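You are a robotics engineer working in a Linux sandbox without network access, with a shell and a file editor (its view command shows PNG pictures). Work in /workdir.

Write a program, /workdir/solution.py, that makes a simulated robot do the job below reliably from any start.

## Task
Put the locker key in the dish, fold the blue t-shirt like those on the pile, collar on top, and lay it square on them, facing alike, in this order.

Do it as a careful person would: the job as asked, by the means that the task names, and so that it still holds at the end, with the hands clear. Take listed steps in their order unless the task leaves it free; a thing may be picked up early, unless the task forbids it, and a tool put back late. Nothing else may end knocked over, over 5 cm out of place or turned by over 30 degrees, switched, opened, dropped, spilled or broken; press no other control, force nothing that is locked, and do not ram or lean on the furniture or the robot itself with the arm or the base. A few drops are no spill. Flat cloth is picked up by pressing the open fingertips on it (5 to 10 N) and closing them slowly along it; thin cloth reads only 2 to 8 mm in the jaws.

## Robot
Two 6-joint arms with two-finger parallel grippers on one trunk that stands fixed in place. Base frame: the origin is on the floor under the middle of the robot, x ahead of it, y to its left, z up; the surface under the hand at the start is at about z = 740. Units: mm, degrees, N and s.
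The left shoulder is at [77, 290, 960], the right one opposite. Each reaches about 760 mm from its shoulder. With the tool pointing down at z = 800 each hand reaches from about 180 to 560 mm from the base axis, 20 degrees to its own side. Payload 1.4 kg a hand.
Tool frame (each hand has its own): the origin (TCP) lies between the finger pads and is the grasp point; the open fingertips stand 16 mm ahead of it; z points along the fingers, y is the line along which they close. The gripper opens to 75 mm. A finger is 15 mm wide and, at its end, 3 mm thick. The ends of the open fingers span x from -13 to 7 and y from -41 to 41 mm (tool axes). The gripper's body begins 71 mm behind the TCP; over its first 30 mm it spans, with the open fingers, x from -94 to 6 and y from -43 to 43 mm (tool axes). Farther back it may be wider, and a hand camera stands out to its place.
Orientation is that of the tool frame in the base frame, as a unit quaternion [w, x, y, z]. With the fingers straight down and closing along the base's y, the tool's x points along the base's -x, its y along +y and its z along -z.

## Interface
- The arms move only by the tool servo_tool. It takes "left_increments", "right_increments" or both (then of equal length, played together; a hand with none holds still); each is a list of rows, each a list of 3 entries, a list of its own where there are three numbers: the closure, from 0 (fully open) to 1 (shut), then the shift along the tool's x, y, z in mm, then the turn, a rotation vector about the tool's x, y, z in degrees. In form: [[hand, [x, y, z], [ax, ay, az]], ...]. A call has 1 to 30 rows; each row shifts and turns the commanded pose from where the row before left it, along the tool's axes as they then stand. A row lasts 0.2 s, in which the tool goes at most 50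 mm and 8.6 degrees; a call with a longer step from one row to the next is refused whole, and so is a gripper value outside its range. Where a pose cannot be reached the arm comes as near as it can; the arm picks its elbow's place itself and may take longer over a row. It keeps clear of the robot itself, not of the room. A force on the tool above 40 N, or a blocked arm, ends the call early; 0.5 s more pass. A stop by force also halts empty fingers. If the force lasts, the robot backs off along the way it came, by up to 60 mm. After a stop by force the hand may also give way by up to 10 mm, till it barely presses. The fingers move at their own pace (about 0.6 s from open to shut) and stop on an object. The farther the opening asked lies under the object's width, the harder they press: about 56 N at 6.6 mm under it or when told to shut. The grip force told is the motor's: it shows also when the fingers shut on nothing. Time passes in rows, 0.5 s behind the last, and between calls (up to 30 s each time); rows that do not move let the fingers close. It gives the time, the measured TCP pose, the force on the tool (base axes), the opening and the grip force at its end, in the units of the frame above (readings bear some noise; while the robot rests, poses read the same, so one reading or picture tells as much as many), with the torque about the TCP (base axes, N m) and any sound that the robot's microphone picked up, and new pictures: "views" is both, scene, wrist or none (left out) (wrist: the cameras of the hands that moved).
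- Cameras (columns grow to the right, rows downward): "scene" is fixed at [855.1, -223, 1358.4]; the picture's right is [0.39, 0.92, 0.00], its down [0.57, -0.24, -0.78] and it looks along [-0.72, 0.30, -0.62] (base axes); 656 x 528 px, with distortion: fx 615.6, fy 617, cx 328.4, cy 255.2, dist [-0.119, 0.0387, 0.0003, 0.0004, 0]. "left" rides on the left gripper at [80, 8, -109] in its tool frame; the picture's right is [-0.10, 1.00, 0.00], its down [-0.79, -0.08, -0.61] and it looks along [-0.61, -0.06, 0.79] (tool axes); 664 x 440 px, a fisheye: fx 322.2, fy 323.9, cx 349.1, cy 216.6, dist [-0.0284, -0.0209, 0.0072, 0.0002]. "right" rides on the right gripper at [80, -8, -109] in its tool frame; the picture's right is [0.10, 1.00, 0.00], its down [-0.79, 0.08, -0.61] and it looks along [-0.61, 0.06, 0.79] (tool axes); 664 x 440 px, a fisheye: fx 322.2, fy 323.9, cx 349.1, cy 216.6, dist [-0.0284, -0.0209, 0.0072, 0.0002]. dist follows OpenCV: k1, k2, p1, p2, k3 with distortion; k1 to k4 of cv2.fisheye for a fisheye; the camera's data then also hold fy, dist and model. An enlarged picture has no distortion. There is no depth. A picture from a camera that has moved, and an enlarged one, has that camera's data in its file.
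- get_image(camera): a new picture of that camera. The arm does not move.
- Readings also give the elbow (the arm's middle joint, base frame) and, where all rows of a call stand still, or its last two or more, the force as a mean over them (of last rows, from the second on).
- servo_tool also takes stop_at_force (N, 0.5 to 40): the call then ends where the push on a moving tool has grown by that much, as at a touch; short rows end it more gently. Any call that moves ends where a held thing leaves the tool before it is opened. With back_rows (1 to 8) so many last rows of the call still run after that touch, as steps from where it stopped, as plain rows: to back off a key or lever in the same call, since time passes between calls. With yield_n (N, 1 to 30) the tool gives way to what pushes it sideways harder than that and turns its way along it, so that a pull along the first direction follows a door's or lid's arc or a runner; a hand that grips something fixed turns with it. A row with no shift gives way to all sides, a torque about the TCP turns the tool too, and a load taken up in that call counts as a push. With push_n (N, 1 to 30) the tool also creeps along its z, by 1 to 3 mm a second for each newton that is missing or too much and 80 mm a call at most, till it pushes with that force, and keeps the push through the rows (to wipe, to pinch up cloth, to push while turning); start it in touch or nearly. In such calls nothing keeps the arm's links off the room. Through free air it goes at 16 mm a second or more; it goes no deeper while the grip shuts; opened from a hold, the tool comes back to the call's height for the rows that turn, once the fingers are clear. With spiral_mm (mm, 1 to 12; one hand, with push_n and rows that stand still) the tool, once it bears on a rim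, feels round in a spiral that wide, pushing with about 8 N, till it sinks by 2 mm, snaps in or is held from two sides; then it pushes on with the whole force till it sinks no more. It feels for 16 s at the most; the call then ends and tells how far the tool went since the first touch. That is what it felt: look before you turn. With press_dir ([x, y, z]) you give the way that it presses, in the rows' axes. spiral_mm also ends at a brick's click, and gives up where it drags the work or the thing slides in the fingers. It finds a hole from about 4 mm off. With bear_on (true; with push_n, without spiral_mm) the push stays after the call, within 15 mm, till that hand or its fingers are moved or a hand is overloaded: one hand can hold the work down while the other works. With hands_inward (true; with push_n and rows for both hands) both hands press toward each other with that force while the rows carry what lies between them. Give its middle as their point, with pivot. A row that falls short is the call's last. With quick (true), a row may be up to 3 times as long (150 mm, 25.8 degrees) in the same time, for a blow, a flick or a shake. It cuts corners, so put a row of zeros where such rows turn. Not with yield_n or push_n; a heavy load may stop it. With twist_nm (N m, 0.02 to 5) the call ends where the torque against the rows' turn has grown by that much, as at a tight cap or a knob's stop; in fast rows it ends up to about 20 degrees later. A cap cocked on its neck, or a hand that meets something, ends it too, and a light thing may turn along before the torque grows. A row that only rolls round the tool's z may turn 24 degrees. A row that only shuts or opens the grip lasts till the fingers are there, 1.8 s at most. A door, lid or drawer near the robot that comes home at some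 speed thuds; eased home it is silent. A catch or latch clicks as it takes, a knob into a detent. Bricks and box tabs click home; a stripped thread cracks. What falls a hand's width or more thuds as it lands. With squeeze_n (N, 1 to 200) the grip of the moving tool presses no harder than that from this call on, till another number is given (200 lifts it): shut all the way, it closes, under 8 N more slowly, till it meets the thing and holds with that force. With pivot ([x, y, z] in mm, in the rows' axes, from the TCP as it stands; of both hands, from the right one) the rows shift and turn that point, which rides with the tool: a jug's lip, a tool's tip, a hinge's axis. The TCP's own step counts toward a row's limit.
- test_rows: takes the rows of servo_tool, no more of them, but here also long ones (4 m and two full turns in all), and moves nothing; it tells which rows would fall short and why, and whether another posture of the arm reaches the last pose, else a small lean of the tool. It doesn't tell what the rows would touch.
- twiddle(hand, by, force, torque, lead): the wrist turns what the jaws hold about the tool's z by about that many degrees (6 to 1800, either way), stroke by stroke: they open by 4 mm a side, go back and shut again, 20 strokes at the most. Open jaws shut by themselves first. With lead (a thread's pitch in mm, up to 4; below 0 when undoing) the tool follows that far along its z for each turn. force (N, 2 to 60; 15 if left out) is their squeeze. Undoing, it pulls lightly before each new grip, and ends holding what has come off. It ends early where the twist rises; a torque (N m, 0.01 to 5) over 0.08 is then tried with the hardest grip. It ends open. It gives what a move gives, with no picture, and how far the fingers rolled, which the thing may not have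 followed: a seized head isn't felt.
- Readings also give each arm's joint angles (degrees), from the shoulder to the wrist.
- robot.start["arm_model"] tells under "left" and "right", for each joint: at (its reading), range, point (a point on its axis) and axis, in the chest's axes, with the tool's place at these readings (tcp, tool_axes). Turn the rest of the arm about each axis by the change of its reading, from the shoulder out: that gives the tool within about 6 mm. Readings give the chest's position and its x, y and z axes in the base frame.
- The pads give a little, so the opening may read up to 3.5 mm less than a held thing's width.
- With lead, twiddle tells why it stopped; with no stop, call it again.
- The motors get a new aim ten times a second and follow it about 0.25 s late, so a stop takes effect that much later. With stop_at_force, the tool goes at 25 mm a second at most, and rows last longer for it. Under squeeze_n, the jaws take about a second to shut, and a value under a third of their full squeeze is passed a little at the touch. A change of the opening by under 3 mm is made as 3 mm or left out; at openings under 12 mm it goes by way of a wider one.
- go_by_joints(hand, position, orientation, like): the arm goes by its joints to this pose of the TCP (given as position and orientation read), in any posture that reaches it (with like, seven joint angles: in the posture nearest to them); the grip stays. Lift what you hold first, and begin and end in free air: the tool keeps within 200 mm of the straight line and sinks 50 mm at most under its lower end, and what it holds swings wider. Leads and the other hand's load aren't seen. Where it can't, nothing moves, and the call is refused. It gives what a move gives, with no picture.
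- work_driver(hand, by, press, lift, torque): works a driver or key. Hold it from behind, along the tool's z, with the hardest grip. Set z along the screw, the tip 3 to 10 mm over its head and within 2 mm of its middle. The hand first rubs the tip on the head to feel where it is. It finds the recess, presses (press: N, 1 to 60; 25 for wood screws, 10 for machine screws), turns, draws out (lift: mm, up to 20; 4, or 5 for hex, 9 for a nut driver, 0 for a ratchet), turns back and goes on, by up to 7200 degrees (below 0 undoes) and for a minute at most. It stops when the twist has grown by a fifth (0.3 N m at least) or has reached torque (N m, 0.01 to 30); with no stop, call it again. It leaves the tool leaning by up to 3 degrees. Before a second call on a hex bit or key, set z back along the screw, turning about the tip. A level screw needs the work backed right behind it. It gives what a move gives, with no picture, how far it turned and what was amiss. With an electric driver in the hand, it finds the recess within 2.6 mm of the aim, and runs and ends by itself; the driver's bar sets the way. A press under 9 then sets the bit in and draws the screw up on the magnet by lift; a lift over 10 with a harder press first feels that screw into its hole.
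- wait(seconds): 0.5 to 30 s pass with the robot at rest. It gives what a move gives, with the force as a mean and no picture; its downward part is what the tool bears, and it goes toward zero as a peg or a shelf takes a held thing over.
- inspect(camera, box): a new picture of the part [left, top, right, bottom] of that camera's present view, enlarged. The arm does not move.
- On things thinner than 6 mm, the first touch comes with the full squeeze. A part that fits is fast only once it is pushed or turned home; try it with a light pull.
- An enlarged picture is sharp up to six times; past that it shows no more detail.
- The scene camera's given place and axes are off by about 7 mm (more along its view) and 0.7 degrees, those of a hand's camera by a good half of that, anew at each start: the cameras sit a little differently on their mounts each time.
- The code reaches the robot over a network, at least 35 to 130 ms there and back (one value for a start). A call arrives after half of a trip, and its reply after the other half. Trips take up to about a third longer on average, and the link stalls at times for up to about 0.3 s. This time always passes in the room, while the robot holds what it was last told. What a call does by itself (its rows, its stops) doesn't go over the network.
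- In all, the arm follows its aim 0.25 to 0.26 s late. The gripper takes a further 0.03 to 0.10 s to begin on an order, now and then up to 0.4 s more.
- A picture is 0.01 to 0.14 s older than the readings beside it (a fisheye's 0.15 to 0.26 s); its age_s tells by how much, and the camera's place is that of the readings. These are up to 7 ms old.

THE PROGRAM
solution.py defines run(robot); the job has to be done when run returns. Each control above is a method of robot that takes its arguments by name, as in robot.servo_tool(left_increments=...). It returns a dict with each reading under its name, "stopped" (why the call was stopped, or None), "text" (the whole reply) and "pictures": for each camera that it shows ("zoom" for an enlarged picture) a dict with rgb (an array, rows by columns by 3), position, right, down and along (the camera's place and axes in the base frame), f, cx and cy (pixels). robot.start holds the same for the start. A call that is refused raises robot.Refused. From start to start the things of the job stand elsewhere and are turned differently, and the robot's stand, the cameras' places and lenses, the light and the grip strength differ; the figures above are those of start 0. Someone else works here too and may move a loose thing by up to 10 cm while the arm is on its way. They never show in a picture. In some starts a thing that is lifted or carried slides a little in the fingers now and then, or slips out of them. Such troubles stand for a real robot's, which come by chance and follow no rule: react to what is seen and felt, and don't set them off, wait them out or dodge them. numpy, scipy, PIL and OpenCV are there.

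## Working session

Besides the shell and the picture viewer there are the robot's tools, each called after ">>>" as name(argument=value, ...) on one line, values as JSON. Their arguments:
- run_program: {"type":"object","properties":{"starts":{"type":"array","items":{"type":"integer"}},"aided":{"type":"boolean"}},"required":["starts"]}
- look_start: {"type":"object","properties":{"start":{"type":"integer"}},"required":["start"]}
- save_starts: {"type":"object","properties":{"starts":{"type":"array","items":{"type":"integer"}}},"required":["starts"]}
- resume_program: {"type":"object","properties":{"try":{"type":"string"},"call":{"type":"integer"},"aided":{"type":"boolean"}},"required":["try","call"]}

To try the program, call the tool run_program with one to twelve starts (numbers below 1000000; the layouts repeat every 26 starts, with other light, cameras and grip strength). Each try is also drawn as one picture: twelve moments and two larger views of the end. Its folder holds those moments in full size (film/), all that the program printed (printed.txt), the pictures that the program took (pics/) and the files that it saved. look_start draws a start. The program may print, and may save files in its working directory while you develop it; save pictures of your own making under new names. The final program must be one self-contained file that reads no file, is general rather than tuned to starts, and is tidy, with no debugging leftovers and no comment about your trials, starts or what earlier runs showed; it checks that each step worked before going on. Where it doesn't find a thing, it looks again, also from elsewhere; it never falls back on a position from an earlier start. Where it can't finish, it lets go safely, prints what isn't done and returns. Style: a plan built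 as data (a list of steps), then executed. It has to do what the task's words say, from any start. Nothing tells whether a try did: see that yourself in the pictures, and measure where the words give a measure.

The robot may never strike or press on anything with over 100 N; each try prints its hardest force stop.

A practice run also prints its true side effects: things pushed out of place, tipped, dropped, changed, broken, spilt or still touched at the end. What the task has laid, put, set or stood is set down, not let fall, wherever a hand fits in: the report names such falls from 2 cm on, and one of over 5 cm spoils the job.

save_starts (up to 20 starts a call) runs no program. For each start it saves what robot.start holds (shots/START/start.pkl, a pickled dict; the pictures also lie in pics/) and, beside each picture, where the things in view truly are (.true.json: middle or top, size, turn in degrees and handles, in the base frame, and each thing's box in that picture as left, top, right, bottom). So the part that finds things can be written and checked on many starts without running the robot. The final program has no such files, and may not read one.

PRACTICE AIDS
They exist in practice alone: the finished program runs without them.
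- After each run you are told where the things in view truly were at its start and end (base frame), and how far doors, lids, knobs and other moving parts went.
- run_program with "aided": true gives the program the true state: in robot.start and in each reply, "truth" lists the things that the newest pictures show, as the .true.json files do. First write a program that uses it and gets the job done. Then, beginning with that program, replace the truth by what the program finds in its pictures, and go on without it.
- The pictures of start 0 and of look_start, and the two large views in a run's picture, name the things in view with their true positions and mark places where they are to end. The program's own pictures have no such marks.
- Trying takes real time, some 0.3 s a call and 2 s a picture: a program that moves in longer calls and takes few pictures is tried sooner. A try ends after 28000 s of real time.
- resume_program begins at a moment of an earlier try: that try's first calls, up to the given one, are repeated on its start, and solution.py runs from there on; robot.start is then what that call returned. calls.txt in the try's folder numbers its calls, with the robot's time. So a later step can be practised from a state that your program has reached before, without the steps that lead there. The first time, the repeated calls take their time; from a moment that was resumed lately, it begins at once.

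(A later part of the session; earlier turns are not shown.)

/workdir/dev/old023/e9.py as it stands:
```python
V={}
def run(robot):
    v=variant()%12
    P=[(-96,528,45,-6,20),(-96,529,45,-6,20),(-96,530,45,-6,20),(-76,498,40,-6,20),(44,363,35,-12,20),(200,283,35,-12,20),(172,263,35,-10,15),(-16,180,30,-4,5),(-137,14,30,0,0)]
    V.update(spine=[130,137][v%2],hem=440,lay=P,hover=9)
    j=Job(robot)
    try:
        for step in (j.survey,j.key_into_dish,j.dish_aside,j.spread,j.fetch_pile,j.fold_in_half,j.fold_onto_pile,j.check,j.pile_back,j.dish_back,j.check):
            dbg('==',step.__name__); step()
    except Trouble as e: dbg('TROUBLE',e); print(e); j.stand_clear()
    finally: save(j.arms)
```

```bash
cd /workdir && cat dev/base.py dev/mk.sh dev/e9.py dev/dbg.py
```

```text
import contextlib
import functools
import itertools
import re
from collections import namedtuple

import cv2
import numpy as np
from scipy.spatial.transform import Rotation as Rot

HANDS = ('left', 'right')
SIDE = {'left': 1, 'right': -1}
TABLE = 740.
X, Y, Z = np.eye(3)
DOWN = np.diag([-1., 1, -1])


# ---------------------------------------------------------------- geometry
def vec(*a):
    return np.array(a, float)


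def norm(v):
    return np.linalg.norm(v)


def unit(v):
    return np.asarray(v, float) / (norm(v) + 1e-12)


def toward(deg):
    return vec(np.cos(np.radians(deg)), np.sin(np.radians(deg)), 0)


def heading(v):
    return np.degrees(np.arctan2(v[1], v[0]))


def wrap(deg, period=360.):
    return (deg + period / 2) % period - period / 2


def level(p, height=0.):
    """The point that lies so high over the table below p."""
    return vec(p[0], p[1], TABLE + height)


def rot(axis, deg):
    return Rot.from_rotvec(unit(axis) * np.radians(deg)).as_matrix()


def turn_between(R0, R1):
    return np.degrees(Rot.from_matrix(R0.T @ R1).as_rotvec())


def slerp(R0, R1, t):
    return R0 @ Rot.from_rotvec(np.radians(turn_between(R0, R1)) * t).as_matrix()


# ---------------------------------------------------------------- the arms' kinematics
LOW, HIGH = vec(-148, -88, 2, -85, 5, -116), vec(173, 118, 175, 85, 175, 116)
STIFFNESS = vec(78, 78, 78, 35, 13, 13)      # N m per radian
FRICTION = vec(.3, .45, .45, .8, .35, .3)    # degrees that a joint trails its command, at least
TIP = 12.                                    # cloth is held this far ahead of the TCP


def inverse(hand, p, R):
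    """Joint angles for (arrays of) tool poses, and how far they are from the arm's limits."""
    def dot(a, b):
        return (a * b).sum(-1)
    s, x, z = SIDE[hand], R[..., 0], R[..., 2]
    w = p - 166.3 * z - 44 * x - vec(60, 300 * s, 960)
    az = np.arctan2(w[..., 1], w[..., 0])
    e = np.stack([np.cos(az), np.sin(az), 0 * az], -1)
    n = np.cross(Z, e)
    u = z - dot(z, n)[..., None] * n
    u = u / (np.linalg.norm(u, axis=-1, keepdims=True) + 1e-9)
    w = w - 74 * u
    r, up, upper, fore = dot(w, e) - 20, w[..., 2], 264., 252.24
    d = np.clip(np.hypot(r, up), 30, upper + fore - 1e-6)
    a = np.arctan2(up, r) + np.arccos((upper ** 2 + d * d - fore ** 2) / (2 * upper * d))
    b = np.degrees(a - np.arccos(np.clip((d * d - upper ** 2 - fore ** 2) / (2 * upper * fore), -1, 1))) - 13.76
    x0 = np.cross(n, u)
    q = np.stack([-s * np.degrees(az), 90 - np.degrees(a), np.degrees(a) - b,
                  wrap(b - np.degrees(np.arctan2(u[..., 2], dot(u, e)))),
                  90 + s * np.degrees(np.arcsin(np.clip(dot(z, n), -1, 1))),
                  -s * np.degrees(np.arctan2(dot(x, np.cross(z, x0)), dot(x, x0)))], -1)
    return q, np.minimum(np.minimum(q - LOW, HIGH - q).min(-1), (upper + fore - np.hypot(r, up)) / 2)


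def forward(hand, q):
    """The tool's place and axes, and a point and the axis of each joint."""
    s = SIDE[hand]
    points = [(60, 920), (80, 960), (80, 1224), (325, 1284), (325, 1210), (325, 1174)]
    R, t, axes = np.eye(3), np.zeros(3), []
    for (x, z), axis, deg in zip(points, (-s * Z, Y, Y, Y, s * X, s * Z), q - vec(0, 0, 90, 90, 90, 0)):
        p, step = vec(x, 300 * s, z), rot(axis, deg)
        axes.append((R @ p + t, R @ axis))
        R, t = R @ step, t + R @ (p - step @ p)
    return R @ vec(281, 300 * s, 1043.7) + t, R @ DOWN, axes


def jacobian(hand, q, at):
    return np.array([np.r_[np.cross(axis, at - p) / 1000, axis] for p, axis in forward(hand, q)[2]]).T


def bearing(hand, p):
    """The heading of a point as seen from the arm's base."""
    return heading(p - vec(60, 300 * SIDE[hand], 0))


def tool_pose(tip, roll, lean):
    """The hand is turned by roll about the vertical; then its fingers lean the way of, and by, lean."""
    R = Rot.from_rotvec(np.radians(np.cross(lean, Z))).as_matrix() @ rot(Z, roll) @ DOWN
    return tip - TIP * R[..., 2], R


def reaching(hand, tip, roll, lean, way=None, spare=5.):
    """The lean nearest to the wanted one, along the given heading, at which the arm gets there."""
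    more = np.arange(-40, 136, 2.)
    leans = lean + more[:, None] * toward(bearing(hand, tip) if way is None else way)
    room = inverse(hand, *tool_pose(tip, roll, leans))[1]
    good = room >= min(spare, room.max() - .3)
    return leans[good][np.argmin(abs(more[good]))]


def can_reach(hand, tip, roll, lean, spare=1.):
    return inverse(hand, *tool_pose(tip, roll, lean))[1] >= spare


def pressing(hand, p, R, force):
    """The command that makes the soft arm, held at this pose, exert that force with its fingertips."""
    q = inverse(hand, p, R)[0]
    return forward(hand, q + np.degrees(force @ jacobian(hand, q, p + 16 * R[:, 2])[:3] / STIFFNESS))[:2]


# ---------------------------------------------------------------- moving
Way = namedtuple('Way', 'tip roll grip lean step', defaults=(None, None, np.zeros(3), 47.))


class Trouble(Exception):
    """A step did not come out as it should."""


def joints(reply, hand):
    return np.delete(np.array(reply[hand + '_joint angles'], float), 2)


def increments(start, goals):
    """The rows that lead from a pose through a list of (place, axes, closure)."""
    return [[float(np.clip(grip, 0, 1)), (R0.T @ (p - p0)).tolist(), turn_between(R0, R).tolist()]
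            for (p0, R0, *_), (p, R, grip) in zip([start] + goals, goals)]


class Arms:
    """Moves the fingertips through way points; keeps the commanded poses and the last readings."""

    def __init__(self, robot):
        self.robot, self.now = robot, robot.start
        self.offsets = {h: np.zeros(6) for h in HANDS}
        self.command = {h: self.pose(h) for h in HANDS}
        self.way = {h: Way(p + TIP * R[:, 2], 0., 0.) for h, (p, R) in self.command.items()}
        self.trailing = {h: joints(self.now, h) for h in HANDS}     # where friction alone would leave the joints
        self.adrift = set()
        self.log = [robot.start]  # DEV

    def pose(self, hand):
        return np.array(self.now[hand + '_position']), \
            Rot.from_quat(np.roll(self.now[hand + '_orientation'], -1)).as_matrix()

    def tip(self, hand):
        p, R = forward(hand, joints(self.now, hand) + self.offsets[hand])[:2]
        return p + TIP * R[:, 2]

    def gap(self, hand):
        return self.now[hand + '_finger_gap']

    def aim(self, hand, p, R):
        """The command that brings the hand truly to this pose."""
        return forward(hand, inverse(hand, p, R)[0] - self.offsets[hand])[:2]

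    def clear(self, **ways):
        """Whether the arms can go through these way points and press at the last, without meeting the robot."""
        call = {}
        for h, points in ways.items():
            poses = [tool_pose(w.tip, w.roll, reaching(h, w.tip, w.roll, w.lean)) for w in points]
            if min(inverse(h, *pose)[1] for pose in poses) < 1:
                return False
            poses = [self.aim(h, *pose) for pose in poses + [pressing(h, *poses[-1], -7 * Z)]]
            call[h + '_increments'] = increments(self.command[h], [(*pose, 0.) for pose in poses])
        text = self.robot.test_rows(**call)['text']
        if 'fall short' in text: dbg('test', text[:150])  # DEV
        return 'would fall short' not in text

    def cut_up(self, goals):
        """Adds goals wherever the step from one to the next is too long for a row."""
        rows, last = [], self.command
        for goal in goals:
            n = 1 + int(max(max(norm(p - last[h][0]) / 49.5, norm(turn_between(last[h][1], R)) / 8.5)
                            for h, (p, R, _) in goal.items()))
            rows += [{h: (last[h][0] + (p - last[h][0]) * k / n, slerp(last[h][1], R, k / n), grip)
                      for h, (p, R, grip) in goal.items()} for k in range(1, n + 1)]
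            last = goal
        return rows

    def play(self, paths, views='none', jolts=0):
        """Plays lists of (place, axes, closure), one entry a row, and goes on after so many stops by force."""
        goals = [{h: (*self.aim(h, p, R), grip) for h, (p, R, grip) in zip(paths, row)} for row in zip(*paths.values())]
        shortfalls = 0
        while goals:
            goals = self.cut_up(goals)
            call = {h + '_increments': increments(self.command[h], [g[h] for g in goals[:30]]) for h in paths}
            if min(inverse(h, *g[h][:2])[1] for h in paths for g in goals) < 0: dbg('UNREACH', [g[0] for g in goals[-1].values()])  # DEV
            self.now = self.robot.servo_tool(**call, views=views if len(goals) <= 30 else 'none')
            early = re.search(r'(?:out of reach.*?|stopped in )row (\d+)', self.now['text'])
            count, stopped = int(early[1]) if early else 30, self.now['stopped']
            done, goals = goals[:count], goals[count:]
            for h in paths:
                self.command[h] = done[-1][h][:2]
                for goal in done:
                    q = inverse(h, *goal[h][:2])[0]
                    self.trailing[h] = np.clip(self.trailing[h], q - FRICTION, q + FRICTION)
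            note(self)  # DEV
            if early or stopped:
                self.adrift.update(paths)
                shortfalls += 1
            if stopped or shortfalls > 3:
                for h in paths:
                    self.take_up(h)
                if 'force' not in str(stopped) or shortfalls > jolts:
                    raise Trouble('the arm stopped: %s' % (stopped or 'out of reach'))
                goals = done[-1:] + goals

    def take_up(self, hand):
        """Goes on from where the hand is read to be."""
        self.command[hand], self.trailing[hand] = self.pose(hand), joints(self.now, hand)
        p, R = forward(hand, inverse(hand, *self.command[hand])[0] + self.offsets[hand])[:2]
        lean = np.degrees(np.arccos(np.clip(-R[2, 2], -1, 1))) * unit(R[:, 2] * vec(1, 1, 0))
        ahead = bearing(hand, p)
        roll = ahead + wrap(heading((tool_pose(p, 0, lean)[1].T @ R)[:, 0] * vec(1, -1, 0)) - ahead)
        self.way[hand] = Way(p + TIP * R[:, 2], roll, 1. if self.gap(hand) < 9 else 1 - self.gap(hand) / 75, lean)

    def resync(self):
        """After a stop the commanded pose is known only roughly; a move by the joints makes it exact again."""
        for h in sorted(self.adrift):
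            p, R = self.command[h]
            dbg('resync', h, self.pose(h)[0] - p)  # DEV
            try:
                self.now = self.robot.go_by_joints(hand=h, position=p.tolist(), like=self.now[h + '_joint angles'],
                                                   orientation=np.roll(Rot.from_matrix(R).as_quat(), 1).tolist())
            except self.robot.Refused as e:
                dbg('refused', e)  # DEV
                continue
            note(self)  # DEV
            self.adrift.discard(h)

    def move(self, left=None, right=None, rest=0, settle=False, **options):
        """Both hands go through their way points in step; then they stand for some rows."""
        ways = {h: w if isinstance(w, list) else [w] for h, w in (('left', left), ('right', right)) if w}
        paths, here = {h: [] for h in ways}, {h: self.way[h] for h in ways}
        for i in range(max(map(len, ways.values()))):
            goal, n = {}, 1
            for h in ways:
                w, a = ways[h][min(i, len(ways[h]) - 1)], here[h]
                roll = a.roll if w.roll is None else w.roll
                goal[h] = b = Way(w.tip, roll, a.grip if w.grip is None else w.grip,
                                  reaching(h, w.tip, roll, w.lean))
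                swing = norm(turn_between(tool_pose(a.tip, a.roll, a.lean)[1], tool_pose(b.tip, b.roll, b.lean)[1]))
                n = max(n, int(np.ceil(max(norm(b.tip - a.tip) / w.step, swing / 7.8))))
            for h in ways:
                for t in np.arange(1, n + 1) / n:
                    tip, roll, grip, lean = (a + (b - a) * t for a, b in zip(here[h][:4], goal[h][:4]))
                    if not can_reach(h, tip, roll, lean, 3):
                        lean = reaching(h, tip, roll, lean, spare=3.5)
                    paths[h].append((*tool_pose(tip, roll, lean), grip))
            here = goal
        if settle:      # the joints come home from one side, so that their play is always taken up alike
            for h, path in paths.items():
                before = forward(h, inverse(h, *path[-1][:2])[0] - vec(.6, 0, 0, 3, 3, 5))[:2]
                path += [(*before, path[-1][2])] * 2 + path[-1:]
        self.play({h: p + p[-1:] * rest for h, p in paths.items()}, **options)
        self.way.update(here)

    def squeeze(self, hand, grip):
        """Opens or shuts the fingers where the hand stands."""
        self.now = self.robot.servo_tool(**{hand + '_increments': [[grip, [0, 0, 0], [0, 0, 0]]] * 2})
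        self.way[hand] = self.way[hand]._replace(grip=grip)
        note(self)  # DEV
        if self.now['stopped']:
            self.adrift.add(hand)
            self.take_up(hand)

    def creep(self, hand, *ways):
        """Goes to close way points, one a call, and makes up for what the joints are seen to lag."""
        for w in ways:
            w = w._replace(lean=reaching(hand, w.tip, w.roll, w.lean))
            goal, read = inverse(hand, *tool_pose(w.tip, w.roll, w.lean))[0], joints(self.now, hand)
            lead = self.trailing[hand] - read + FRICTION * np.clip((goal - self.offsets[hand] - read) / .2, -1, 1)
            (p0, R0), (p, R) = self.command[hand], forward(hand, goal + np.clip(lead, -3, 3))[:2]
            p0, R0 = forward(hand, inverse(hand, p0, R0)[0] + self.offsets[hand])[:2]
            self.play({hand: [(p0 + (p - p0) * t, slerp(R0, R, t), w.grip) for t in (.5, 1, 1)]})
            self.way[hand] = w
            dbg('creep', self.tip(hand) - w.tip, lead)  # DEV

    def shove(self, hand, ways, forces):
        """Takes one hand through close way points, exerting the given force at each."""
        poses = [tool_pose(w.tip, w.roll, reaching(hand, w.tip, w.roll, w.lean)) for w in ways]
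        self.play({hand: [(*pressing(hand, *pose, f), ways[0].grip) for pose, f in zip(poses, forces)]})
        self.way[hand] = ways[-1]._replace(lean=reaching(hand, *ways[-1][:2], ways[-1].lean))

    def pinch(self, left=None, right=None, force=6., **options):
        """Presses the open fingertips on the cloth at these way points and shuts them slowly."""
        ways, paths = {h: w for h, w in (('left', left), ('right', right)) if w}, {}
        for h, w in ways.items():
            a = self.way[h]
            (p0, R0), grip = tool_pose(a.tip, a.roll, a.lean), a.grip
            p, R = tool_pose(w.tip + 4 * Z, w.roll, w.lean)
            q, S = pressing(h, p, R, -force * Z)
            paths[h] = [(p0 + (p + 12 * Z - p0) * t, slerp(R0, R, t), grip) for t in (1 / 3, 2 / 3, 1)] \
                + [(p + (q - p) * t, slerp(R, S, t), grip) for t in (0, .5, 1)] \
                + [(q + 1.2 * Z * (k % 2 == 0), S, min(1, grip + (1 - grip) * k / 5)) for k in range(7)]
        self.play(paths, **options)
        self.way.update({h: w._replace(grip=1.) for h, w in ways.items()})


def upright(hand, spot, roll, grip=None):
    """A way point at which both fingertips stand level, with as little lean as the reach allows."""
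    side = roll if abs(wrap(bearing(hand, spot) - roll)) < 90 else roll + 180
    return Way(spot, roll, grip, reaching(hand, spot, roll, np.zeros(3), side))


def sighting(hand, target, roll, distance=330.):
    """A way point from which the camera sees the target clear of the fingers."""
    lean = np.zeros(3)
    for _ in range(8):
        tip = target - tool_pose(target, roll, lean)[1] @ (vec(80, 0, -109 - TIP) + distance * vec(-.21, 0, .98))
        lean = (lean + reaching(hand, tip, roll, np.zeros(3), spare=7.)) / 2
    return Way(tip, roll, 0., lean)


def raised(way, height, **changes):
    return way._replace(tip=way.tip + height * Z, **changes)
#!/bin/bash
cd /workdir; cat dev/base.py dev/see.py dev/cal.py dev/shape.py dev/push.py dev/dbg.py "$@" > solution.py; python3 -m py_compile solution.py; date

V={}
def vary():
    v=variant()
    V.update(spine=[132,138][v%2],skew=4.5,press=[3,4.5][v//2%2],more=4)

# DEVBLOCK
import pickle, os, time
np.set_printoptions(precision=1,suppress=True,linewidth=160)
T0=[time.time()]
def dbg(*a):
    with open('dbg.txt','a') as f: print(*a,file=f)
def note(s):
    r=s.now; r['cmd']=dict(s.command); r['offsets']=s.offsets; s.log.append(r)
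    out=f"#{len(s.log)-1} t={r['t']} ({time.time()-T0[0]:.0f}s) {''.join(k[0] for k in r.get('pictures',{}))}"; T0[0]=time.time()
    for h in HANDS:
        p,R=s.pose(h)
        out+=f" | {h[0]} {p.round().astype(int)} e{(p-s.command[h][0]).round().astype(int)} F{np.round(r[h+'_contact_force']).astype(int)} g{r[h+'_finger_gap']}"
    dbg(out, r['stopped'] or '', [l for l in r['text'].split('\n') if not l.startswith(('t:','left_','right_','chest','left joints','right joints'))] or '')
def save(s): pickle.dump(s.log,open('log.pkl','wb'))
def variant(): return int(os.getcwd().split('start')[-1].split('_')[0])//26
def truth(s,name='blue t-shirt'):
    for r in s.log[::-1]:
        for t in r.get('truth',[]):
            if t['name']==name and 'centre' in t: return t
# ENDDEV
```

```bash
cd /workdir && cat dev/see.py dev/cal.py dev/shape.py dev/push.py
```

```text
# ---------------------------------------------------------------- pictures
FINGERS = np.array([[250, 160], [284, 160], [292, 315], [420, 315], [414, 156], [450, 156],
                    [590, 320], [530, 440], [170, 440], [120, 320]])


class View:
    """A hand camera's picture, placed by the arm's joint angles and their offsets."""

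    def __init__(self, reply, hand, offsets=np.zeros(6)):
        self.hand, self.camera = hand, reply['pictures'][hand]
        c = self.camera
        self.rgb, self.read_at = c['rgb'], np.array(c['position'], float)
        self.read_axes = np.c_[c['right'], c['down'], c['along']]
        self.lens = np.array([[c['f'], 0, c['cx']], [0, c['fy'], c['cy']], [0, 0, 1.]]), np.array(c['dist'], float)
        self.jacobian = jacobian(hand, joints(reply, hand), self.read_at)
        self.free = np.ones(self.rgb.shape[:2], 'u1')
        cv2.fillPoly(self.free, [FINGERS], 0)
        shut = int(1.15 * (75 - reply[hand + '_finger_gap']))
        if shut > 3:
            cv2.rectangle(self.free, (250, 156), (292 + shut, 440), 0, -1)
            cv2.rectangle(self.free, (414 - shut, 156), (450, 440), 0, -1)
        self.place(offsets)

    def place(self, offsets):
        d = self.jacobian @ np.radians(offsets)
        self.at, self.axes = self.read_at + 1000 * d[:3], Rot.from_rotvec(d[3:]).as_matrix() @ self.read_axes

    def pixels(self, points):
        (K, k), d = self.lens, (points - self.at) @ self.axes
        r = np.hypot(d[..., 0], d[..., 1]) + 1e-9
        a = np.arctan2(r, d[..., 2])
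        s = a * np.polyval(np.r_[k[::-1], 1], a * a) / r
        return np.where(a < 1.05, K[0, 0] * d[..., 0] * s + K[0, 2], -9).astype('f4'), \
            (K[1, 1] * d[..., 1] * s + K[1, 2]).astype('f4')

    def rays(self, pixels):
        n = cv2.fisheye.undistortPoints(np.asarray(pixels, float).reshape(-1, 1, 2), *self.lens)[:, 0]
        n = np.c_[n, np.ones(len(n))]
        return n / np.linalg.norm(n, axis=1, keepdims=True)

    def ground(self, pixels, z=TABLE):
        d = self.rays(pixels) @ self.axes.T
        return self.at + d * ((z - self.at[2]) / d[:, 2])[:, None]

    def sample(self, image, points):
        return cv2.remap(image, *self.pixels(points), cv2.INTER_LINEAR)

    @functools.cache
    def colours(self):
        """The picture's colours as fractions of the table's."""
        rgb = cv2.GaussianBlur(self.rgb, (0, 0), .8).astype('f4') + 2
        grey = rgb.mean(2)
        return rgb / np.median(rgb[(grey > .85 * np.percentile(grey[self.free > 0], 93)) & (self.free > 0)], 0)

    def cloth(self):
        c = self.colours()
        return (c[..., 2] > 1.25 * c[..., 0]) & (c.mean(2) < .7) | self.stripe()

    def stripe(self):
        r, g, b = np.moveaxis(self.colours(), 2, 0)
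        return (r > 1.7 * b) & (g > 1.25 * b) & (r > .4)

    def dark(self):
        c = self.colours()
        return (c[..., 2] < 1.25 * c[..., 0]) & (c.max(2) < .45)


def grid(box, pitch, z):
    """Points at height z over (x0, x1, y0, y1), laid out as a picture with the far left corner first."""
    x, y = np.meshgrid(np.arange(box[1], box[0], -pitch), np.arange(box[3], box[2], -pitch), indexing='ij')
    return np.dstack([x, y, np.full(x.shape, z)])


def blobs(mask):
    """The connected parts of a mask, the largest first."""
    n, labels, stats, _ = cv2.connectedComponentsWithStats(mask.astype('u1'))
    return [labels == k + 1 for k in np.argsort(-stats[1:, cv2.CC_STAT_AREA])[:8]]


def knob_pixel(view):
    """Where the key's red knob is in the picture, or None."""
    c = view.colours()
    red = (c[..., 0] > 1.9 * c[..., 1]) & (c[..., 0] > 1.9 * c[..., 2]) & (c[..., 1] < 1.35 * c[..., 2]) \
        & (c[..., 0] > .2) & (view.free > 0)
    for blob in blobs(cv2.morphologyEx(red.astype('u1'), cv2.MORPH_CLOSE, np.ones((5, 5)))):
        hull = cv2.convexHull(cv2.findNonZero(blob.astype('u1')))
        m = cv2.moments(hull)
        if m['m00'] < 40 or not view.free[cv2.dilate(blob.astype('u1'), np.ones((5, 5))) > 0].all():
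            continue
        pixel = vec(m['m10'], m['m01']) / m['m00']
        width = 2 * np.sqrt(m['m00'] / np.pi) * norm(view.ground(pixel, TABLE + 12)[0] - view.at) / view.lens[0][0, 0]
        if 22 < width < 46:
            return pixel


Fit = namedtuple('Fit', 'at angle score')


class Map:
    """A top view of one kind of thing, by the nearest camera: 1 where it is, -1 where it is not, 0 where none sees."""
    BOX, PITCH = (120, 980, -860, 780), 2.

    def __init__(self, views, kind=View.cloth, height=3., solid=False):
        points = grid(self.BOX, self.PITCH, TABLE + height)
        self.points, self.value = points, np.zeros(points.shape[:2], 'f4')
        nearest = np.full(self.value.shape, np.inf)
        for w in views:
            distance = np.linalg.norm(points - w.at, axis=2)
            seen = (w.sample(w.free.astype('f4'), points) > .99) & (distance < nearest)
            mask = kind(w).astype('f4')
            value = w.sample(mask, points)
            if solid:       # the sides of a block show beside its top; its foot tells them apart
                value = np.minimum(value, w.sample(mask, points - height * Z))
            self.value[seen], nearest[seen] = 2 * value[seen] - 1, distance[seen]

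    def cell(self, p):
        return np.stack([self.BOX[3] - p[..., 1], self.BOX[1] - p[..., 0]], -1) / self.PITCH

    def inside(self, polygon):
        return cv2.fillPoly(np.zeros(self.value.shape, 'u1'), [np.rint(self.cell(polygon)).astype('i4')], 1) > 0

    def extent(self, start, angle, limit, width=16.):
        """How far the thing reaches from a point along a heading."""
        steps = np.arange(0, limit, 1.)
        points = start + steps[:, None, None] * toward(angle) + span(0, width / 2)[:, None] * toward(angle + 90)
        value = cv2.remap(self.value, *np.moveaxis(self.cell(points), 2, 0).astype('f4'), cv2.INTER_LINEAR).mean(1)
        return steps[np.argmax(np.cumsum(np.where(value > 0, .5, 1) * value))]

    def fit(self, outline, near, radius, angles, band=9):
        """Where, and how turned, a piece of outline (the thing on its left) fits best; the score is 1 at most."""
        line = np.vstack([np.linspace(a, b, int(norm(np.subtract(b, a))) + 1) for a, b in zip(outline, outline[1:])])
        inward = np.gradient(line, axis=0) @ [[0, 1], [-1, 0]]
        inward /= np.linalg.norm(inward, axis=1, keepdims=True) + 1e-9
        depth = np.arange(-band + .5, band)
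        probes = np.pad((line + depth[:, None, None] * inward).reshape(-1, 2), ((0, 0), (0, 1)))
        weight = np.repeat(np.sign(depth), len(line)) / len(probes)
        k, r = int(np.linalg.norm(probes, axis=1).max() / self.PITCH) + 2, int(radius / self.PITCH)
        u, v = np.rint(self.cell(near)).astype(int)
        patch = cv2.warpAffine(self.value, vec([1, 0, k + r - u], [0, 1, k + r - v]), (2 * (k + r) + 1,) * 2)
        best = Fit(level(near), 0., -1.)
        for angle in angles:
            kernel = np.zeros((2 * k + 1,) * 2, 'f4')
            np.add.at(kernel, tuple(np.rint(k - (probes @ rot(Z, angle).T)[:, :2] / self.PITCH).astype(int).T), weight)
            _, score, _, (du, dv) = cv2.minMaxLoc(cv2.matchTemplate(patch, kernel, cv2.TM_CCORR))
            if score > best.score:
                best = Fit(vec(self.BOX[1] - (v + dv - r) * self.PITCH, self.BOX[3] - (u + du - r) * self.PITCH, TABLE),
                           float(angle), score)
        return best


def placed(fit, x, y):
    """The point (x, y) of a fitted thing, on the table."""
    return fit.at + x * toward(fit.angle) + y * toward(fit.angle + 90)


def rectangle(length, width):
    return [(length / 2 * i, width / 2 * j) for i, j in ((1, 1), (-1, 1), (-1, -1), (1, -1), (1, 1))]


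def span(middle, half, step=2.):
    return middle + np.arange(-half, half + .01, step)


# ---------------------------------------------------------------- finding the joints' offsets
OFFSET_SPREAD = vec(.35, .35, .35, 2.5, 2.5, 2.5) # degrees, fixed for a run
JOINT_PLAY = vec(.1, .1, .1, .5, .4, 1.)          # degrees, from picture to picture


def features(view):
    u, v = view.pixels(grid((150, 950, -800, 700), 1.5, TABLE + 15))
    grey = (255 * np.clip(view.colours().mean(2) / 1.15, 0, 1) ** .6).astype('u1')
    usable = cv2.erode(cv2.remap(view.free, u, v, cv2.INTER_NEAREST), np.ones((13, 13)))
    points, marks = cv2.SIFT_create(1200, contrastThreshold=.008).detectAndCompute(
        cv2.remap(grey, u, v, cv2.INTER_LINEAR), usable)
    p = np.array([k.pt for k in points], 'f4').reshape(-1, 2)
    if len(p) < 8:
        return None
    return p, marks, view.rays(np.hstack([cv2.remap(m, p[:, :1], p[:, 1:], cv2.INTER_LINEAR) for m in (u, v)]))


def matches(views):
    found, pairs = [features(w) for w in views], []
    for a, b in itertools.combinations(range(len(views)), 2):
        if found[a] is None or found[b] is None:
            continue
        (pa, ma, ra), (pb, mb, rb) = found[a], found[b]
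        ij = [(m.queryIdx, m.trainIdx) for m, n in cv2.BFMatcher().knnMatch(ma, mb, k=2)
              if m.distance < .8 * n.distance and norm(pa[m.queryIdx] - pb[m.trainIdx]) < 90]
        if len(ij) >= 8:
            i, j = np.array(ij).T
            good = cv2.estimateAffine2D(pa[i], pb[j], ransacReprojThreshold=20.)[1]
            if good is not None and good.sum() >= 6:
                pairs += [(a, b, ra[m], rb[n]) for m, n in np.array(ij)[good[:, 0] > 0][:100]]
    return pairs


def calibrate(views):
    """The joint offsets of both arms with which the pictures agree about the things on the table."""
    pairs = matches(views)
    if len(pairs) < 40:
        raise Trouble('the pictures have too little in common')
    ia, ib, ra, rb = (np.array(c) for c in zip(*pairs))
    band = vec(TABLE - 10, TABLE + 75)

    def errors(x):
        x = x.reshape(-1, 6)
        for w, play in zip(views, x[2:]):
            w.place(x[HANDS.index(w.hand)] * OFFSET_SPREAD + play * JOINT_PLAY)
        axes, at = np.array([w.axes for w in views]), np.array([w.at for w in views])
        a, b = np.einsum('nij,nj->ni', axes[ia], ra), np.einsum('nij,nj->ni', axes[ib], rb)
        d, ab = at[ib] - at[ia], (a * b).sum(1)
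        far, near = ((at[ia, 2, None] - band) / np.maximum(-a[:, 2:], .05)).T
        t = np.clip(((d * a).sum(1) - ab * (d * b).sum(1)) / np.maximum(1 - ab * ab, 1e-6), near, far)
        seen = a * t[:, None] - d
        return 320 * (seen / np.linalg.norm(seen, axis=1, keepdims=True) - b)

    x = np.zeros(6 * (2 + len(views)))
    for soft in (30, 20, 10, 5, 3, 2, 1.5, 1.5):
        e = errors(x)
        weight = 1 / (1 + (e * e).sum(1, keepdims=True) / soft ** 2) / max(1.5, soft / 4)
        J = np.array([((errors(x + 1e-3 * d) - e) * weight).ravel() * 1e3 for d in np.eye(len(x))]).T
        x = x - np.linalg.solve(J.T @ J + np.eye(len(x)), J.T @ (e * weight).ravel() + x)
    errors(x)
    return {h: x[6 * i:6 * i + 6] * OFFSET_SPREAD for i, h in enumerate(HANDS)}


# ---------------------------------------------------------------- outlines (x toward the collar, y to the left)
NEAR_HEM_CORNER = [(0, 80), (0, 0), (80, 0)]
FAR_HEM_CORNER = [(45, 0), (0, 0), (0, -140)]
HALF_NECKLINE = [(0, 0), (2, 45), (8, 60), (18, 69), (8, 78), (0, 100)]
NECKLINE = [(x, -y) for x, y in HALF_NECKLINE[:0:-1]] + HALF_NECKLINE
LENGTH, WIDTH = 352., 272.              # of a folded shirt
STRIPE_TO_MIDDLE, STRIPE_TO_NECK, STRIPE_TO_HEM = 47., 198., 440.
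REAR_INSET, FORE_INSET = 139., 135.     # from the shirt's middle line to where it is held for a side fold
DISH = rectangle(110, 110)


def table_edge(views):
    """The x of the table's near edge."""
    points = grid((140, 420, -300, 300), 2., TABLE)
    rises = []
    for w in views:
        shade = np.where(w.sample(w.free, points) > 0, w.sample(w.colours().min(2), points), np.nan)
        rises.append(np.clip(shade[:-4] - shade[4:], -.15, .15))
    return points[2 + np.argmax(np.nansum(np.hstack(rises), 1)), 0, 0]


def find_dish(views):
    return Map(views, View.dark, 14.).fit(DISH, vec(440, 350, 0), 290, span(0, 45, 6))


def free_spot(views, front):
    """A bare place on the table that both hands reach."""
    cloth = Map(views)
    room = cv2.distanceTransform((cloth.value < 0).astype('u1'), cv2.DIST_L2, 3) * cloth.PITCH
    free = cloth.points[(room > 52) & (cloth.points[..., 0] > front + 42) & (cloth.points[..., 1] < 100)]
    if not len(free):
        raise Trouble('there is no bare place to pass the key')
    return level(free[np.argmin(np.linalg.norm(free - vec(60, 300, TABLE), axis=1))])


def find_key(views):
    """The middle of the key's knob, from one picture or more, or None."""
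    seen = [(w, p) for w, p in ((w, knob_pixel(w)) for w in views) if p is not None]
    if not seen:
        return None
    guesses = [np.array([w.ground(p, TABLE + h)[0] for w, p in seen]) for h in np.arange(12, 80, 2.)]
    return min(guesses, key=lambda g: g.std(0).sum() + .08 * g[0, 2]).mean(0)


def blade_heading(view, knob):
    """The way that the key's blade points: the darkest grey spoke round the knob."""
    angles = np.arange(0, 360, 5.)
    ring = np.array([[knob - 6 * Z + r * toward(a) for r in range(26, 38, 2)] for a in angles])
    shade = np.where(view.sample(view.cloth().astype('u1') | ~view.free & 1, ring) > 0, 1,
                     view.sample(view.colours().max(2), ring)).mean(1)
    return angles[np.argmax(np.minimum(np.roll(shade, 4), np.roll(shade, -4)) - shade)]


def find_stripe(views, near, angle, height=4., shortest=140.):
    """The middle of the stripe on a shirt's chest and the way to the collar; None unless all of it shows."""
    top = Map(views, View.stripe, height)
    mask = (top.value > 0) & (np.linalg.norm(top.points - level(near), axis=2) < 260)
    parts = blobs(cv2.dilate(mask.astype('u1'), np.ones((15, 15))))
    points = top.points[parts[0] & mask] if parts else []
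    if len(points) < 60:
        return None
    along = np.linalg.svd(points - points.mean(0), full_matrices=False)[2][0]
    ends = np.percentile((points - points.mean(0)) @ along, [1, 99])
    if np.ptp(ends) < shortest:
        return None
    return Fit(level(points.mean(0) + ends.mean() * along), angle + wrap(heading(along) + 90 - angle, 180), np.ptp(ends))


def borders(views, pile, height):
    """How far the cloth at a pile reaches from its middle: to the back, the right, the front and the left."""
    top = Map(views, height=height, solid=True)
    mask = (top.value > 0) & (np.linalg.norm(top.points - pile.at, axis=2) < LENGTH)
    parts = blobs(cv2.morphologyEx(mask.astype('u1'), cv2.MORPH_OPEN, np.ones((3, 3))))
    if not parts:
        raise Trouble('the pile is not in sight')
    points = ((top.points[parts[0]] - pile.at) @ rot(Z, pile.angle))[:, :2]
    return np.r_[-points.min(0), points.max(0)]


# ---------------------------------------------------------------- sliding the pile (points of the table as complex numbers)
FRICTION_RADIUS = 120.
TOP_LEVER = .5              # pressing on top draws the middle of the friction toward the fingers
STAND_OFF = 40.
HAND_HULL = np.array([(x, y * (3 + 22 * t), 16 - 87 * t) for t in (0, .3, .5, .75, 1) for x in (7, -13 - 65 * t) for y in (-1, 1)]
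                     + [(x, y * 50, -71) for x in (-94, 6) for y in (-1, 1)]
                     + [(x, y * 28, z) for x, z in ((58, -90), (102, -90), (102, -130)) for y in (-1, 1)])
Push = namedtuple('Push', 'point way lever amount')


def flat(p):
    return p[0] + 1j * p[1]


def slid(push):
    """How the pile's middle shifts, in the pile's own axes, and how it turns under (arrays of) pushes."""
    turn = push.amount * push.lever * (np.conj(push.point) * push.way).imag / FRICTION_RADIUS ** 2
    return (1 - push.lever) * push.point * (1 - np.exp(1j * turn)) \
        + push.way * push.amount * np.exp(.5j * turn) * np.sinc(turn / 2 / np.pi), turn


def next_pushes(pile, goal, nearest, leftmost, from_top, in_vain):
    """Pushes by the right hand, ranked by how well they and up to two more bring the pile to the goal."""
    a, b = LENGTH / 2, WIDTH / 2
    rim = [(-a + 1j * y, 1) for y in np.linspace(35 - b, b - 35, 5)] \
        + [(x + side * b, -side) for side in (1j, -1j) for x in np.linspace(48 - a, a - 82, 5)]
    spots = [(point, way * np.exp(1j * slant), 1.) for point, way in rim for slant in (-.35, 0, .35)
             if point not in in_vain]
    if from_top:
        spots = [(x, np.exp(1j * np.radians(k)), TOP_LEVER) for x in (50 - a, 0, a - 65) for k in range(0, 360, 15)]
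    amounts = np.geomspace(12, 230 if from_top else 130, 10)
    pushes = Push(*(np.array(c) for c in zip(*[(*s, d) for s in spots for d in amounts])))
    shift, turn = slid(pushes)
    base, corners = flat((60, -300)), [x * a + 1j * y * b for x in (-1, 1) for y in (-1, 1)]

    def outcome(at, angle, effort):
        at, angle, effort = at[:, None], angle[:, None], effort[:, None]
        axis, end, end_axis = np.exp(1j * angle), at + np.exp(1j * angle) * shift, np.exp(1j * (angle + turn))
        bad = (end.real < nearest) | (np.max([(end + end_axis * c).imag for c in corners], 0) > leftmost) | (abs(turn) > .9)
        for middle, ax, back in ((at, axis, STAND_OFF * (not from_top)), (end, end_axis, 0)):
            arm = middle + ax * (pushes.point - back * pushes.way) - base
            inward = -(ax * pushes.way * np.conj(arm)).real / abs(arm)
            bad = bad | (abs(arm) > 660) | (arm.real < 200) | (not from_top) & (abs(arm) + back * -inward > 585 - 75 * inward)
        miss = np.hypot(abs(end - flat(goal.at)), (130 if from_top else 80) * (angle + turn - np.radians(goal.angle)))
        return end, angle + turn, effort + 5 + .04 * pushes.amount + .1 * miss + 1e3 * bad, miss

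    states, first = (vec(1) * flat(pile.at), np.radians([pile.angle]), vec(0)), None
    best = np.full(len(shift), np.inf)
    for _ in range(3):
        *states, miss = outcome(*states)
        cost = states[2] + miss
        first = np.broadcast_to(np.arange(len(shift)) if first is None else first[:, None], cost.shape)
        np.minimum.at(best, first, cost)
        keep = np.argsort(cost, None)[:900]
        states, first = [s.ravel()[keep] for s in states], first.ravel()[keep]
    return [Push(*(c[k] for c in pushes)) for k in np.argsort(best)[:30] if best[k] < 1e3]


def push_path(pile, push, pitch):
    """The places that the fingertips pass, the heading of the push at each, and the pile as it then stands."""
    axis = np.exp(1j * np.radians(pile.angle))
    shift, turn = slid(push)
    rows = int(max(push.amount, abs(shift + (np.exp(1j * turn) - 1) * push.point)) / pitch) + 2
    shift, turn = slid(push._replace(amount=np.linspace(0, push.amount, rows)))
    points = flat(pile.at) + axis * (shift + np.exp(1j * turn) * push.point)
    piles = [pile._replace(at=level(pile.at + vec(s.real, s.imag, 0)), angle=pile.angle + np.degrees(t))
             for s, t in zip(axis * shift, turn)]
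    return [vec(p.real, p.imag, TABLE) for p in points], pile.angle + np.degrees(np.angle(push.way) + turn), piles


def room_for_hand(pile, way):
    """How far the hand stays from a shirt that lies on the pile while the fingertips touch the pile."""
    p, R = tool_pose(way.tip, way.roll, way.lean)
    u, v, h = ((p + HAND_HULL @ R.T - pile.at) @ rot(Z, pile.angle)).T
    aside = np.maximum(abs(u) - LENGTH / 2, abs(v) - WIDTH / 2)
    room = np.maximum(aside - aside[:4].min(), h - 85)[4:] * 30 / h[4:].clip(30, 50)
    return min(room.min(), 2 * (h[4:].min() - 20), 9 * inverse('right', p, R)[1] - 18)


def side_push(pile, push):
    """Way points for a push on the side of the pile, in the hand's roomiest pose, and that room."""
    points, headings, piles = push_path(pile, push, 22)

    def way(k, roll, lean):
        ahead, roll = toward(headings[k]), roll + headings[k] - headings.mean()
        tip = points[k] + 17 * Z - 6 * ahead
        return Way(tip, roll, 1., reaching('right', tip, roll, lean * ahead))

    def room(pose):
        return min(room_for_hand(piles[k], way(k, *pose)) for k in (0, -1))
    pose = max(itertools.product(span(bearing('right', points[len(points) // 2]), 100, 10), (8, 14, 20)),
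               key=lambda pose: min(room(pose), 8) - .3 * pose[1])
    return [way(k, *pose) for k in range(len(points))], room(pose)
```

```bash
cd /workdir && cat dev/e13.py dev/mkres.py dev/res.py dev/sh.py dev/q.py dev/tr.py dev/s.py dev/lean.py dev/fake.py
```

```text
V={}
def vary(): pass
def run(robot):
    j=Job(robot); a=j.arms
    a.offsets={h:np.array(v) for h,v in RES['off'].items()}
    for h in HANDS:
        a.take_up(h); p,R=(np.array(v) for v in RES['cmd'][h]); R=Rot.from_matrix(R).as_matrix(); a.command[h]=(p,R)
        p,R=forward(h,inverse(h,p,R)[0]+a.offsets[h])[:2]; a.way[h]=a.way[h]._replace(tip=p+TIP*R[:,2])
    piles={h:Fit(level(v),RES['ang'],1) for h,v in RES['piles'].items()}
    c=robot.get_image(camera='scene')['pictures']['scene']; A=np.c_[c['right'],c['down'],c['along']]
    def shot(tag,top):
        P=np.array([placed(piles['left'],x,y)+z*Z for x in (-210,190) for y in (-170,170) for z in (0,top)]); d=(P-c['position'])@A
        q=d[:,:2]/d[:,2:]*c['f']+[c['cx'],c['cy']]; m=(q.min(0)+q.max(0))/2; r=np.ptp(q,axis=0).max()/2
        box=np.clip(np.r_[m-r,m+r],0,[c['rgb'].shape[1],c['rgb'].shape[0]]*2).astype(int).tolist()
        r=robot.inspect(camera='scene',box=box); r={**a.now,**r}; a.now=r; note(a); dbg('shot',tag)
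    def path(P,tilt=0,more=0):
        ways={h:pair([(*placed(pile,RES['along']+shift,across)[:2],z+PILE_HEIGHT+SIDE[h]*tilt/2*(z>20),pile.angle+90+turn,step) for across,z,step,turn,shift in P],RES['apart']+more,-90)[h] for h,pile in piles.items()}
        for h in HANDS: ways[h][-1]=ways[h][-1]._replace(lean=30*toward(piles[h].angle+90))
        return ways
    try:
        for k,(tag,P,tilt,more) in enumerate(EXP):
            w=path(P,tilt,more)
            j.carry(**{h:v[:3] for h,v in w.items()})
            if k in WATCH:
                for i in range(3,len(P)-1):
                    j.carry(**{h:v[i] for h,v in w.items()}); shot('%s.%d'%(tag,i),P[i][1]*.6)
                j.carry(**{h:v[-1] for h,v in w.items()})
            else: j.carry(**{h:v[3:] for h,v in w.items()})
            shot(tag,70)
            if k<len(EXP)-1: j.carry(**{h:[v._replace(step=45) for v in v] for h,v in path([(-20,230,45,-4,10),(40,350,45,-4,10),(-85,534,45,-6,20),(-85,535,45,-6,20)]).items()})
    finally: save(a)
CUR=LAYING
def shifted(P,s): return [(*p[:4],x) for p,x in zip(P,s)]
ARC=CUR[:6]+[(150,274,35,-10,16),(40,250,35,-7,11),(-55,185,35,-4,6),(-108,100,30,-2,2),CUR[-1]]
WATCH=[0]
EXP=[('cur',CUR,0,0),('arc',ARC,0,0),('noshift',shifted(CUR,[0]*9),0,0),('arc noshift',shifted(ARC,[0]*11),0,0),('A low',CUR,-16,0),('A high',CUR,16,0),('noturn',[(*p[:3],0,p[4]) for p in CUR],0,0)]
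import sys; sys.path.insert(0,'/workdir/dev')
from tr import *
def info(d):
    log=load(d); L=open(d+'/dbg.txt').read().split('\n'); n=0; sights=[]
    for l in L:
        if l[:1]=='#': n=int(l[1:].split()[0])
        if l.startswith('mark'): m=nums(l)
        if l.startswith('sight'): sights.append(nums(l))
        if l.startswith('reach'): back,front,_=nums(l)
        if l.startswith('gaps'): g=n
    ang=np.mean([m[3]]+[s[3] for s in sights]); ahead=min(165,front-22,412-2*back)
    piles={h:(s[0]+47*np.cos(np.radians(ang)),s[1]+47*np.sin(np.radians(ang))) for h,s in zip(('right','left'),sights)}
    r=log[g+1]; off=r['offsets']
    def tip(r,h):
        p,R=forward(h,inverse(h,*r['cmd'][h])[0]+off[h])[:2]; return p+TIP*R[:,2]
    apart=norm(tip(r,'left')-tip(r,'right'))
    call=[l.split()[0] for l in open(d+'/calls.txt') if abs(float(l.split()[1])-r['t'])<.06][0]
    f=upper(log,index(d,'mark'))
    return dict(call=int(call),ang=float(ang),piles={h:[float(x) for x in v] for h,v in piles.items()},along=(ahead-198)/2+1,apart=float(apart),off={h:v.round(3).tolist() for h,v in off.items()},
       cmd={h:[r['cmd'][h][0].round(2).tolist(),r['cmd'][h][1].round(5).tolist()] for h in HANDS},true=[*f.at.round(1).tolist(),float(f.angle)],cam=loc(f,log[0]['pictures']['scene']['position']))
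if __name__=='__main__':
    for d in runs(sys.argv[1]):
        i=info(d)
        if len(sys.argv)>2: open('/workdir/dev/res.py','w').write('\nRES=%r\n'%i)
        print(d[-3:],i['call'],i['cam'],round(i['apart']))

RES={'call': 70, 'ang': -64.31649324864976, 'piles': {'right': [501.3697850185989, -363.05648543370967], 'left': [499.2697850185989, -348.95648543370976]}, 'along': -35.5, 'apart': 273.3969100941801, 'off': {'left': [0.034, 0.123, 0.033, 0.467, 1.101, 1.06], 'right': [0.14, 0.111, 0.026, 2.674, 1.283, -4.718]}, 'cmd': {'left': [[290.13, 3.64, 1302.44], [[-0.41343, 0.72369, 0.55259], [0.17188, 0.658, -0.73314], [-0.89417, -0.20812, -0.39642]]], 'right': [[505.61, -170.3, 1313.37], [[-0.39399, 0.09053, 0.91465], [0.77283, 0.57128, 0.27635], [-0.4975, 0.81575, -0.29504]]]}, 'true': [513.0, -361.0, 740.0, -64.0], 'cam': [-525, 434, 887]}
import sys; sys.path.insert(0,'/workdir/dev')
from tr import *
exec(open('/workdir/dev/res.py').read())
d=runs(sys.argv[1])[0]; log=load(d); ims=[];lab=[]; f=Fit(vec(*RES['true'][:3]),RES['true'][3],1)
for l in open(d+'/dbg.txt'):
    if l[0]=='#': n=int(l[1:].split()[0])
    if l.startswith('shot'):
        ims.append(cv2.resize(gam(log[n]['pictures']['zoom']['rgb']),(500,400))); lab.append(l[5:-1]); t=shirt(log,n)
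        if t and '.' not in l: print(l[5:-1],j([loc(f,p)[:2] for p in t['corners']]),'| neck',j(loc(f,t['neck'])),'| top',int(t['top_z']-779),'hem',j([loc(f,p)[0] for p in t['own_corners'][:2]]))
sheet(ims,int(sys.argv[2]),int(sys.argv[3]),lab)
import sys; sys.path.insert(0,'/workdir/dev')
from p import *
# q.py tag key:cam ... : package in the true frame of the upper shirt
ims=[];lab=[]
for d in runs(sys.argv[1]):
    log=load(d)
    for spec in sys.argv[4:]:
        k,c=spec.split(':'); h={'l':'left','r':'right'}[c]
        try: n=index(d,k); w=View(log[n],h,log[-1]['offsets'][h]); f=upper(log,index(d,'mark'))
        except Exception as e: continue
        im=frame(w,f,790); t=shirt(log,n)
        if t:
            for q in t['corners']+[t['neck']]:
                u,v,_=loc(f,q); cv2.circle(im,(int((190-v)/.8),int((230-u)/.8)),4,(0,255,0),-1)
        ims.append(im); lab.append(d.split('start')[-1]+' '+spec)
sheet(ims,int(sys.argv[2]),int(sys.argv[3]),lab)
import sys; sys.path.insert(0,'/workdir/dev')
from o import *
def nums(l): return [float(x) for x in re.findall(r'-?\d+\.?\d*(?:e-?\d+)?',re.sub(r'np\.float\d+','',l))]
def shirt(log,n):
    for r in log[n::-1][:3]:
        for t in r.get('truth',[]):
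            if t['name']=='blue t-shirt': return t
def upper(log,n):
    for r in log[n::-1]:
        for t in r.get('truth',[]):
            if t['name'].startswith('folded') and t['centre'][2]>760:
                f=Fit(level(t['centre']),wrap(t['yaw']+90+30,180)-30,1); return f._replace(at=placed(f,*SHIFT))
SHIFT=(0,0)
def loc(fit,p): return ((np.array(p)-fit.at)@rot(Z,fit.angle)).round().astype(int).tolist()
def j(x): return str(x).replace(' ','').replace('],[',' ').replace('[','').replace(']','')
if __name__=='__main__':
  for d in runs(sys.argv[1]):
    log=load(d); pile=None; name=d.split('start')[-1]
    for l in open(d+'/dbg.txt'):
        if l[0]=='#': n=int(l[1:].split()[0])
        if l.startswith('mark'):
            v=nums(l); m=Fit(vec(v[0],v[1],740),v[3],1); pile=upper(log,n)
            if 'm' in sys.argv[2]: print(name,'mark',loc(pile,m.at)[:2],round(m.angle-pile.angle,1))
        if l.startswith('=='): step=l.split()[1]
        if l.startswith('half ') and 'h' in sys.argv[2]:
            v=nums(l); s=Fit(vec(v[0],v[1],740),v[3],1); t=shirt(log,n)
            print(name,'half hem',j([loc(s,p)[:2] for p in t['own_corners'][:2]]),'neck',j(loc(s,t['neck'])[:2]),'box',j([loc(s,p)[:2] for p in t['corners'][:2]]))
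        if l.startswith('lay') and 'l' in sys.argv[2] or l.startswith('laid') and 'f' in sys.argv[2] and pile:
            t=shirt(log,n)
            if t: print(name,l[:5].strip(),j([loc(pile,p)[:2] for p in t['corners']]),'| neck',j(loc(pile,t['neck'])),'| top',int(t['top_z']-779),'hem',j([loc(pile,p)[0] for p in t['own_corners'][:2]]))
            if l.startswith('laid '): pile=None
import sys; sys.path.insert(0,'/workdir/dev')
from o import *
pat=sys.argv[2]
def short(l):
    l=re.sub(r'np\.float\d+\(([^)]*)\)',r'\1',l); l=re.sub(r'array\(|, 740\. *\]\)|[a-z_]+=|Fit|Shape|\[','',l)
    l=re.sub(r'-?\d+\.\d+',lambda m:('%.2f' if abs(float(m[0]))<1 else '%.0f')%float(m[0]),l); return re.sub(r'[ ,]+',' ',l.replace('. ',' ').replace('.,',' ')).strip()
for d in runs(sys.argv[1]):
    print(d.split('start')[-1],' ; '.join(short(l)[:260] for l in open(d+'/dbg.txt') if re.search(pat,l)))
import sys; sys.path.insert(0,'/workdir/dev')
from tr import *
def inplane(r):
    P={h:r['cmd'][h] for h in HANDS}; tips={h:p+TIP*R[:,2] for h,(p,R) in P.items()}; e=unit((tips['right']-tips['left'])*[1,1,0]); n=np.cross(Z,e)
    out=''
    for h in HANDS:
        R=P[h][1]; x=R[:,0]; z=R[:,2]; y=R[:,1]
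        out+=' %s in%3.0f side%3.0f tw%3.0f'%(h[0],np.degrees(np.arctan2(z@e,np.hypot(z@n,z[2]))),np.degrees(np.arctan2(z@n,-z[2])),np.degrees(np.arcsin(y@e)))
    return out+' z%4.0f'%tips['left'][2]
for d in runs(sys.argv[1]):
    log=load(d)
    if len(sys.argv)>2:
        for l in open(d+'/dbg.txt'):
            if l[0]=='#': n=int(l[1:].split()[0])
            if l.startswith('shot cur'): print(l[5:-1],inplane(log[n]))
        continue
    for l in open(d+'/dbg.txt'):
        if l[0]=='#': n=int(l[1:].split()[0])
        if l.startswith('gaps'): g=n
    print(d[-3:],*[inplane(log[g+k])[:-6]+' |' for k in (0,2,4)])
import sys,os,pickle,tempfile,numpy as np
from scipy.spatial.transform import Rotation as Rot
src=open('/workdir/solution.py').read()
class Fake:
    class Refused(Exception): pass
    def __init__(s,n,g):
        s.start=pickle.load(open(f'/workdir/shots/{n%26}/start.pkl','rb')); s.s=dict(s.start); s.n=0; s.gap=30; s.g=g
    def go_by_joints(s,**k): return dict(s.s)
    def test_rows(s,**k): return dict(text='')
    def servo_tool(s,**k):
        r=dict(s.s)
        for h in('left','right'):
            rows=k.get(h+'_increments')
            if not rows: continue
            assert len(rows)<=30
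            p=np.array(r[h+'_position']); R=Rot.from_quat(np.roll(r[h+'_orientation'],-1))
            for g,d,a in rows:
                assert 0<=g<=1 and np.linalg.norm(d)<=50 and np.linalg.norm(a)<=8.6,(g,d,a)
                p=p+R.apply(d); R=R*Rot.from_rotvec(np.radians(a))
            r[h+'_position']=p.tolist(); r[h+'_orientation']=np.roll(R.as_quat(),1).tolist(); r[h+'_finger_gap']=max(s.gap,75*(1-g)); n=len(rows)
            r[h+'_joint angles']=np.insert(s.g['inverse'](h,p,R.as_matrix())[0],2,0).tolist()
        r['t']=round(r['t']+.2*n+.6,1); r['stopped']=None; r['text']=f'rows {n}'; s.n+=1
        s.s=r; return dict(r)
def dry(n,xe,pile,steps,show):
    d=tempfile.mkdtemp()+f'/start{n}'; os.makedirs(d); os.chdir(d); g={}
    exec(src,g); vec,Fit=g['vec'],g['Fit']; f=Fake(n,g); level=g['level']
    g['Map'].fit=lambda s,o,near,r,angles,band=9:Fit(level(near) if r<200 else vec(450,350,740),float(np.mean(angles)),1.)
    g['Map'].__init__=lambda *a,**k:None
    def stripe(v,near,angle,height=4,shortest=0):
        if abs(near[0]-540+g['STRIPE_TO_MIDDLE'])<.01: return Fit(g['placed'](Fit(level(pile),pile[2],1),-47,0),pile[2],160)
        return Fit(level(near),angle,160)
    K=[vec(xe+70,-300,752),vec(xe+50,-100,752)]
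    g.update(borders=lambda *a,**k:np.zeros(4),calibrate=lambda v:{h:np.zeros(6) for h in ('left','right')},table_edge=lambda v:xe,find_stripe=stripe,
       find_key=lambda v:K.pop(0),free_spot=lambda v,x:vec(xe+50,-100,740),knob_pixel=lambda v:1,blade_heading=lambda v,k:70.)
    g['View'].ground=lambda s,p,z:[level(s.tip,14)]
    init=g['View'].__init__
    def vi(s,r,h,*a): init(s,r,h,*a); s.tip=np.array(r[h+'_position'])
    g['View'].__init__=vi
    g['Map'].extent=lambda s,st,a,limit,width=16:{275:237,180:135,100:62}[limit]
    def dwk(s,near): f.gap=3; return s.see_dish(near)[0]
    g['Job'].dish_with_key=dwk
    g['run'](f); print('==',n,xe,pile,f.s['t'],f.n); seen=0
    for l in open('dbg.txt'):
        if l[0]=='#':
            if show and show in step: print(l.split('(')[0],l.split('|')[1].split(' e[')[0],l.split('|')[2].split(' e[')[0],l.split('[')[-1].strip())
        elif l[0]=='=': step=l.strip(); seen=0
        elif l[:4] in('push','drag') and l[4]==' ' or l[0] in 'UT' and seen<4: print(step,l.strip()[:200]); seen+=1
if __name__=='__main__':
    for i,a in enumerate(sys.argv[2:]): dry(*eval(a),None,sys.argv[1] if i==0 else '')
```

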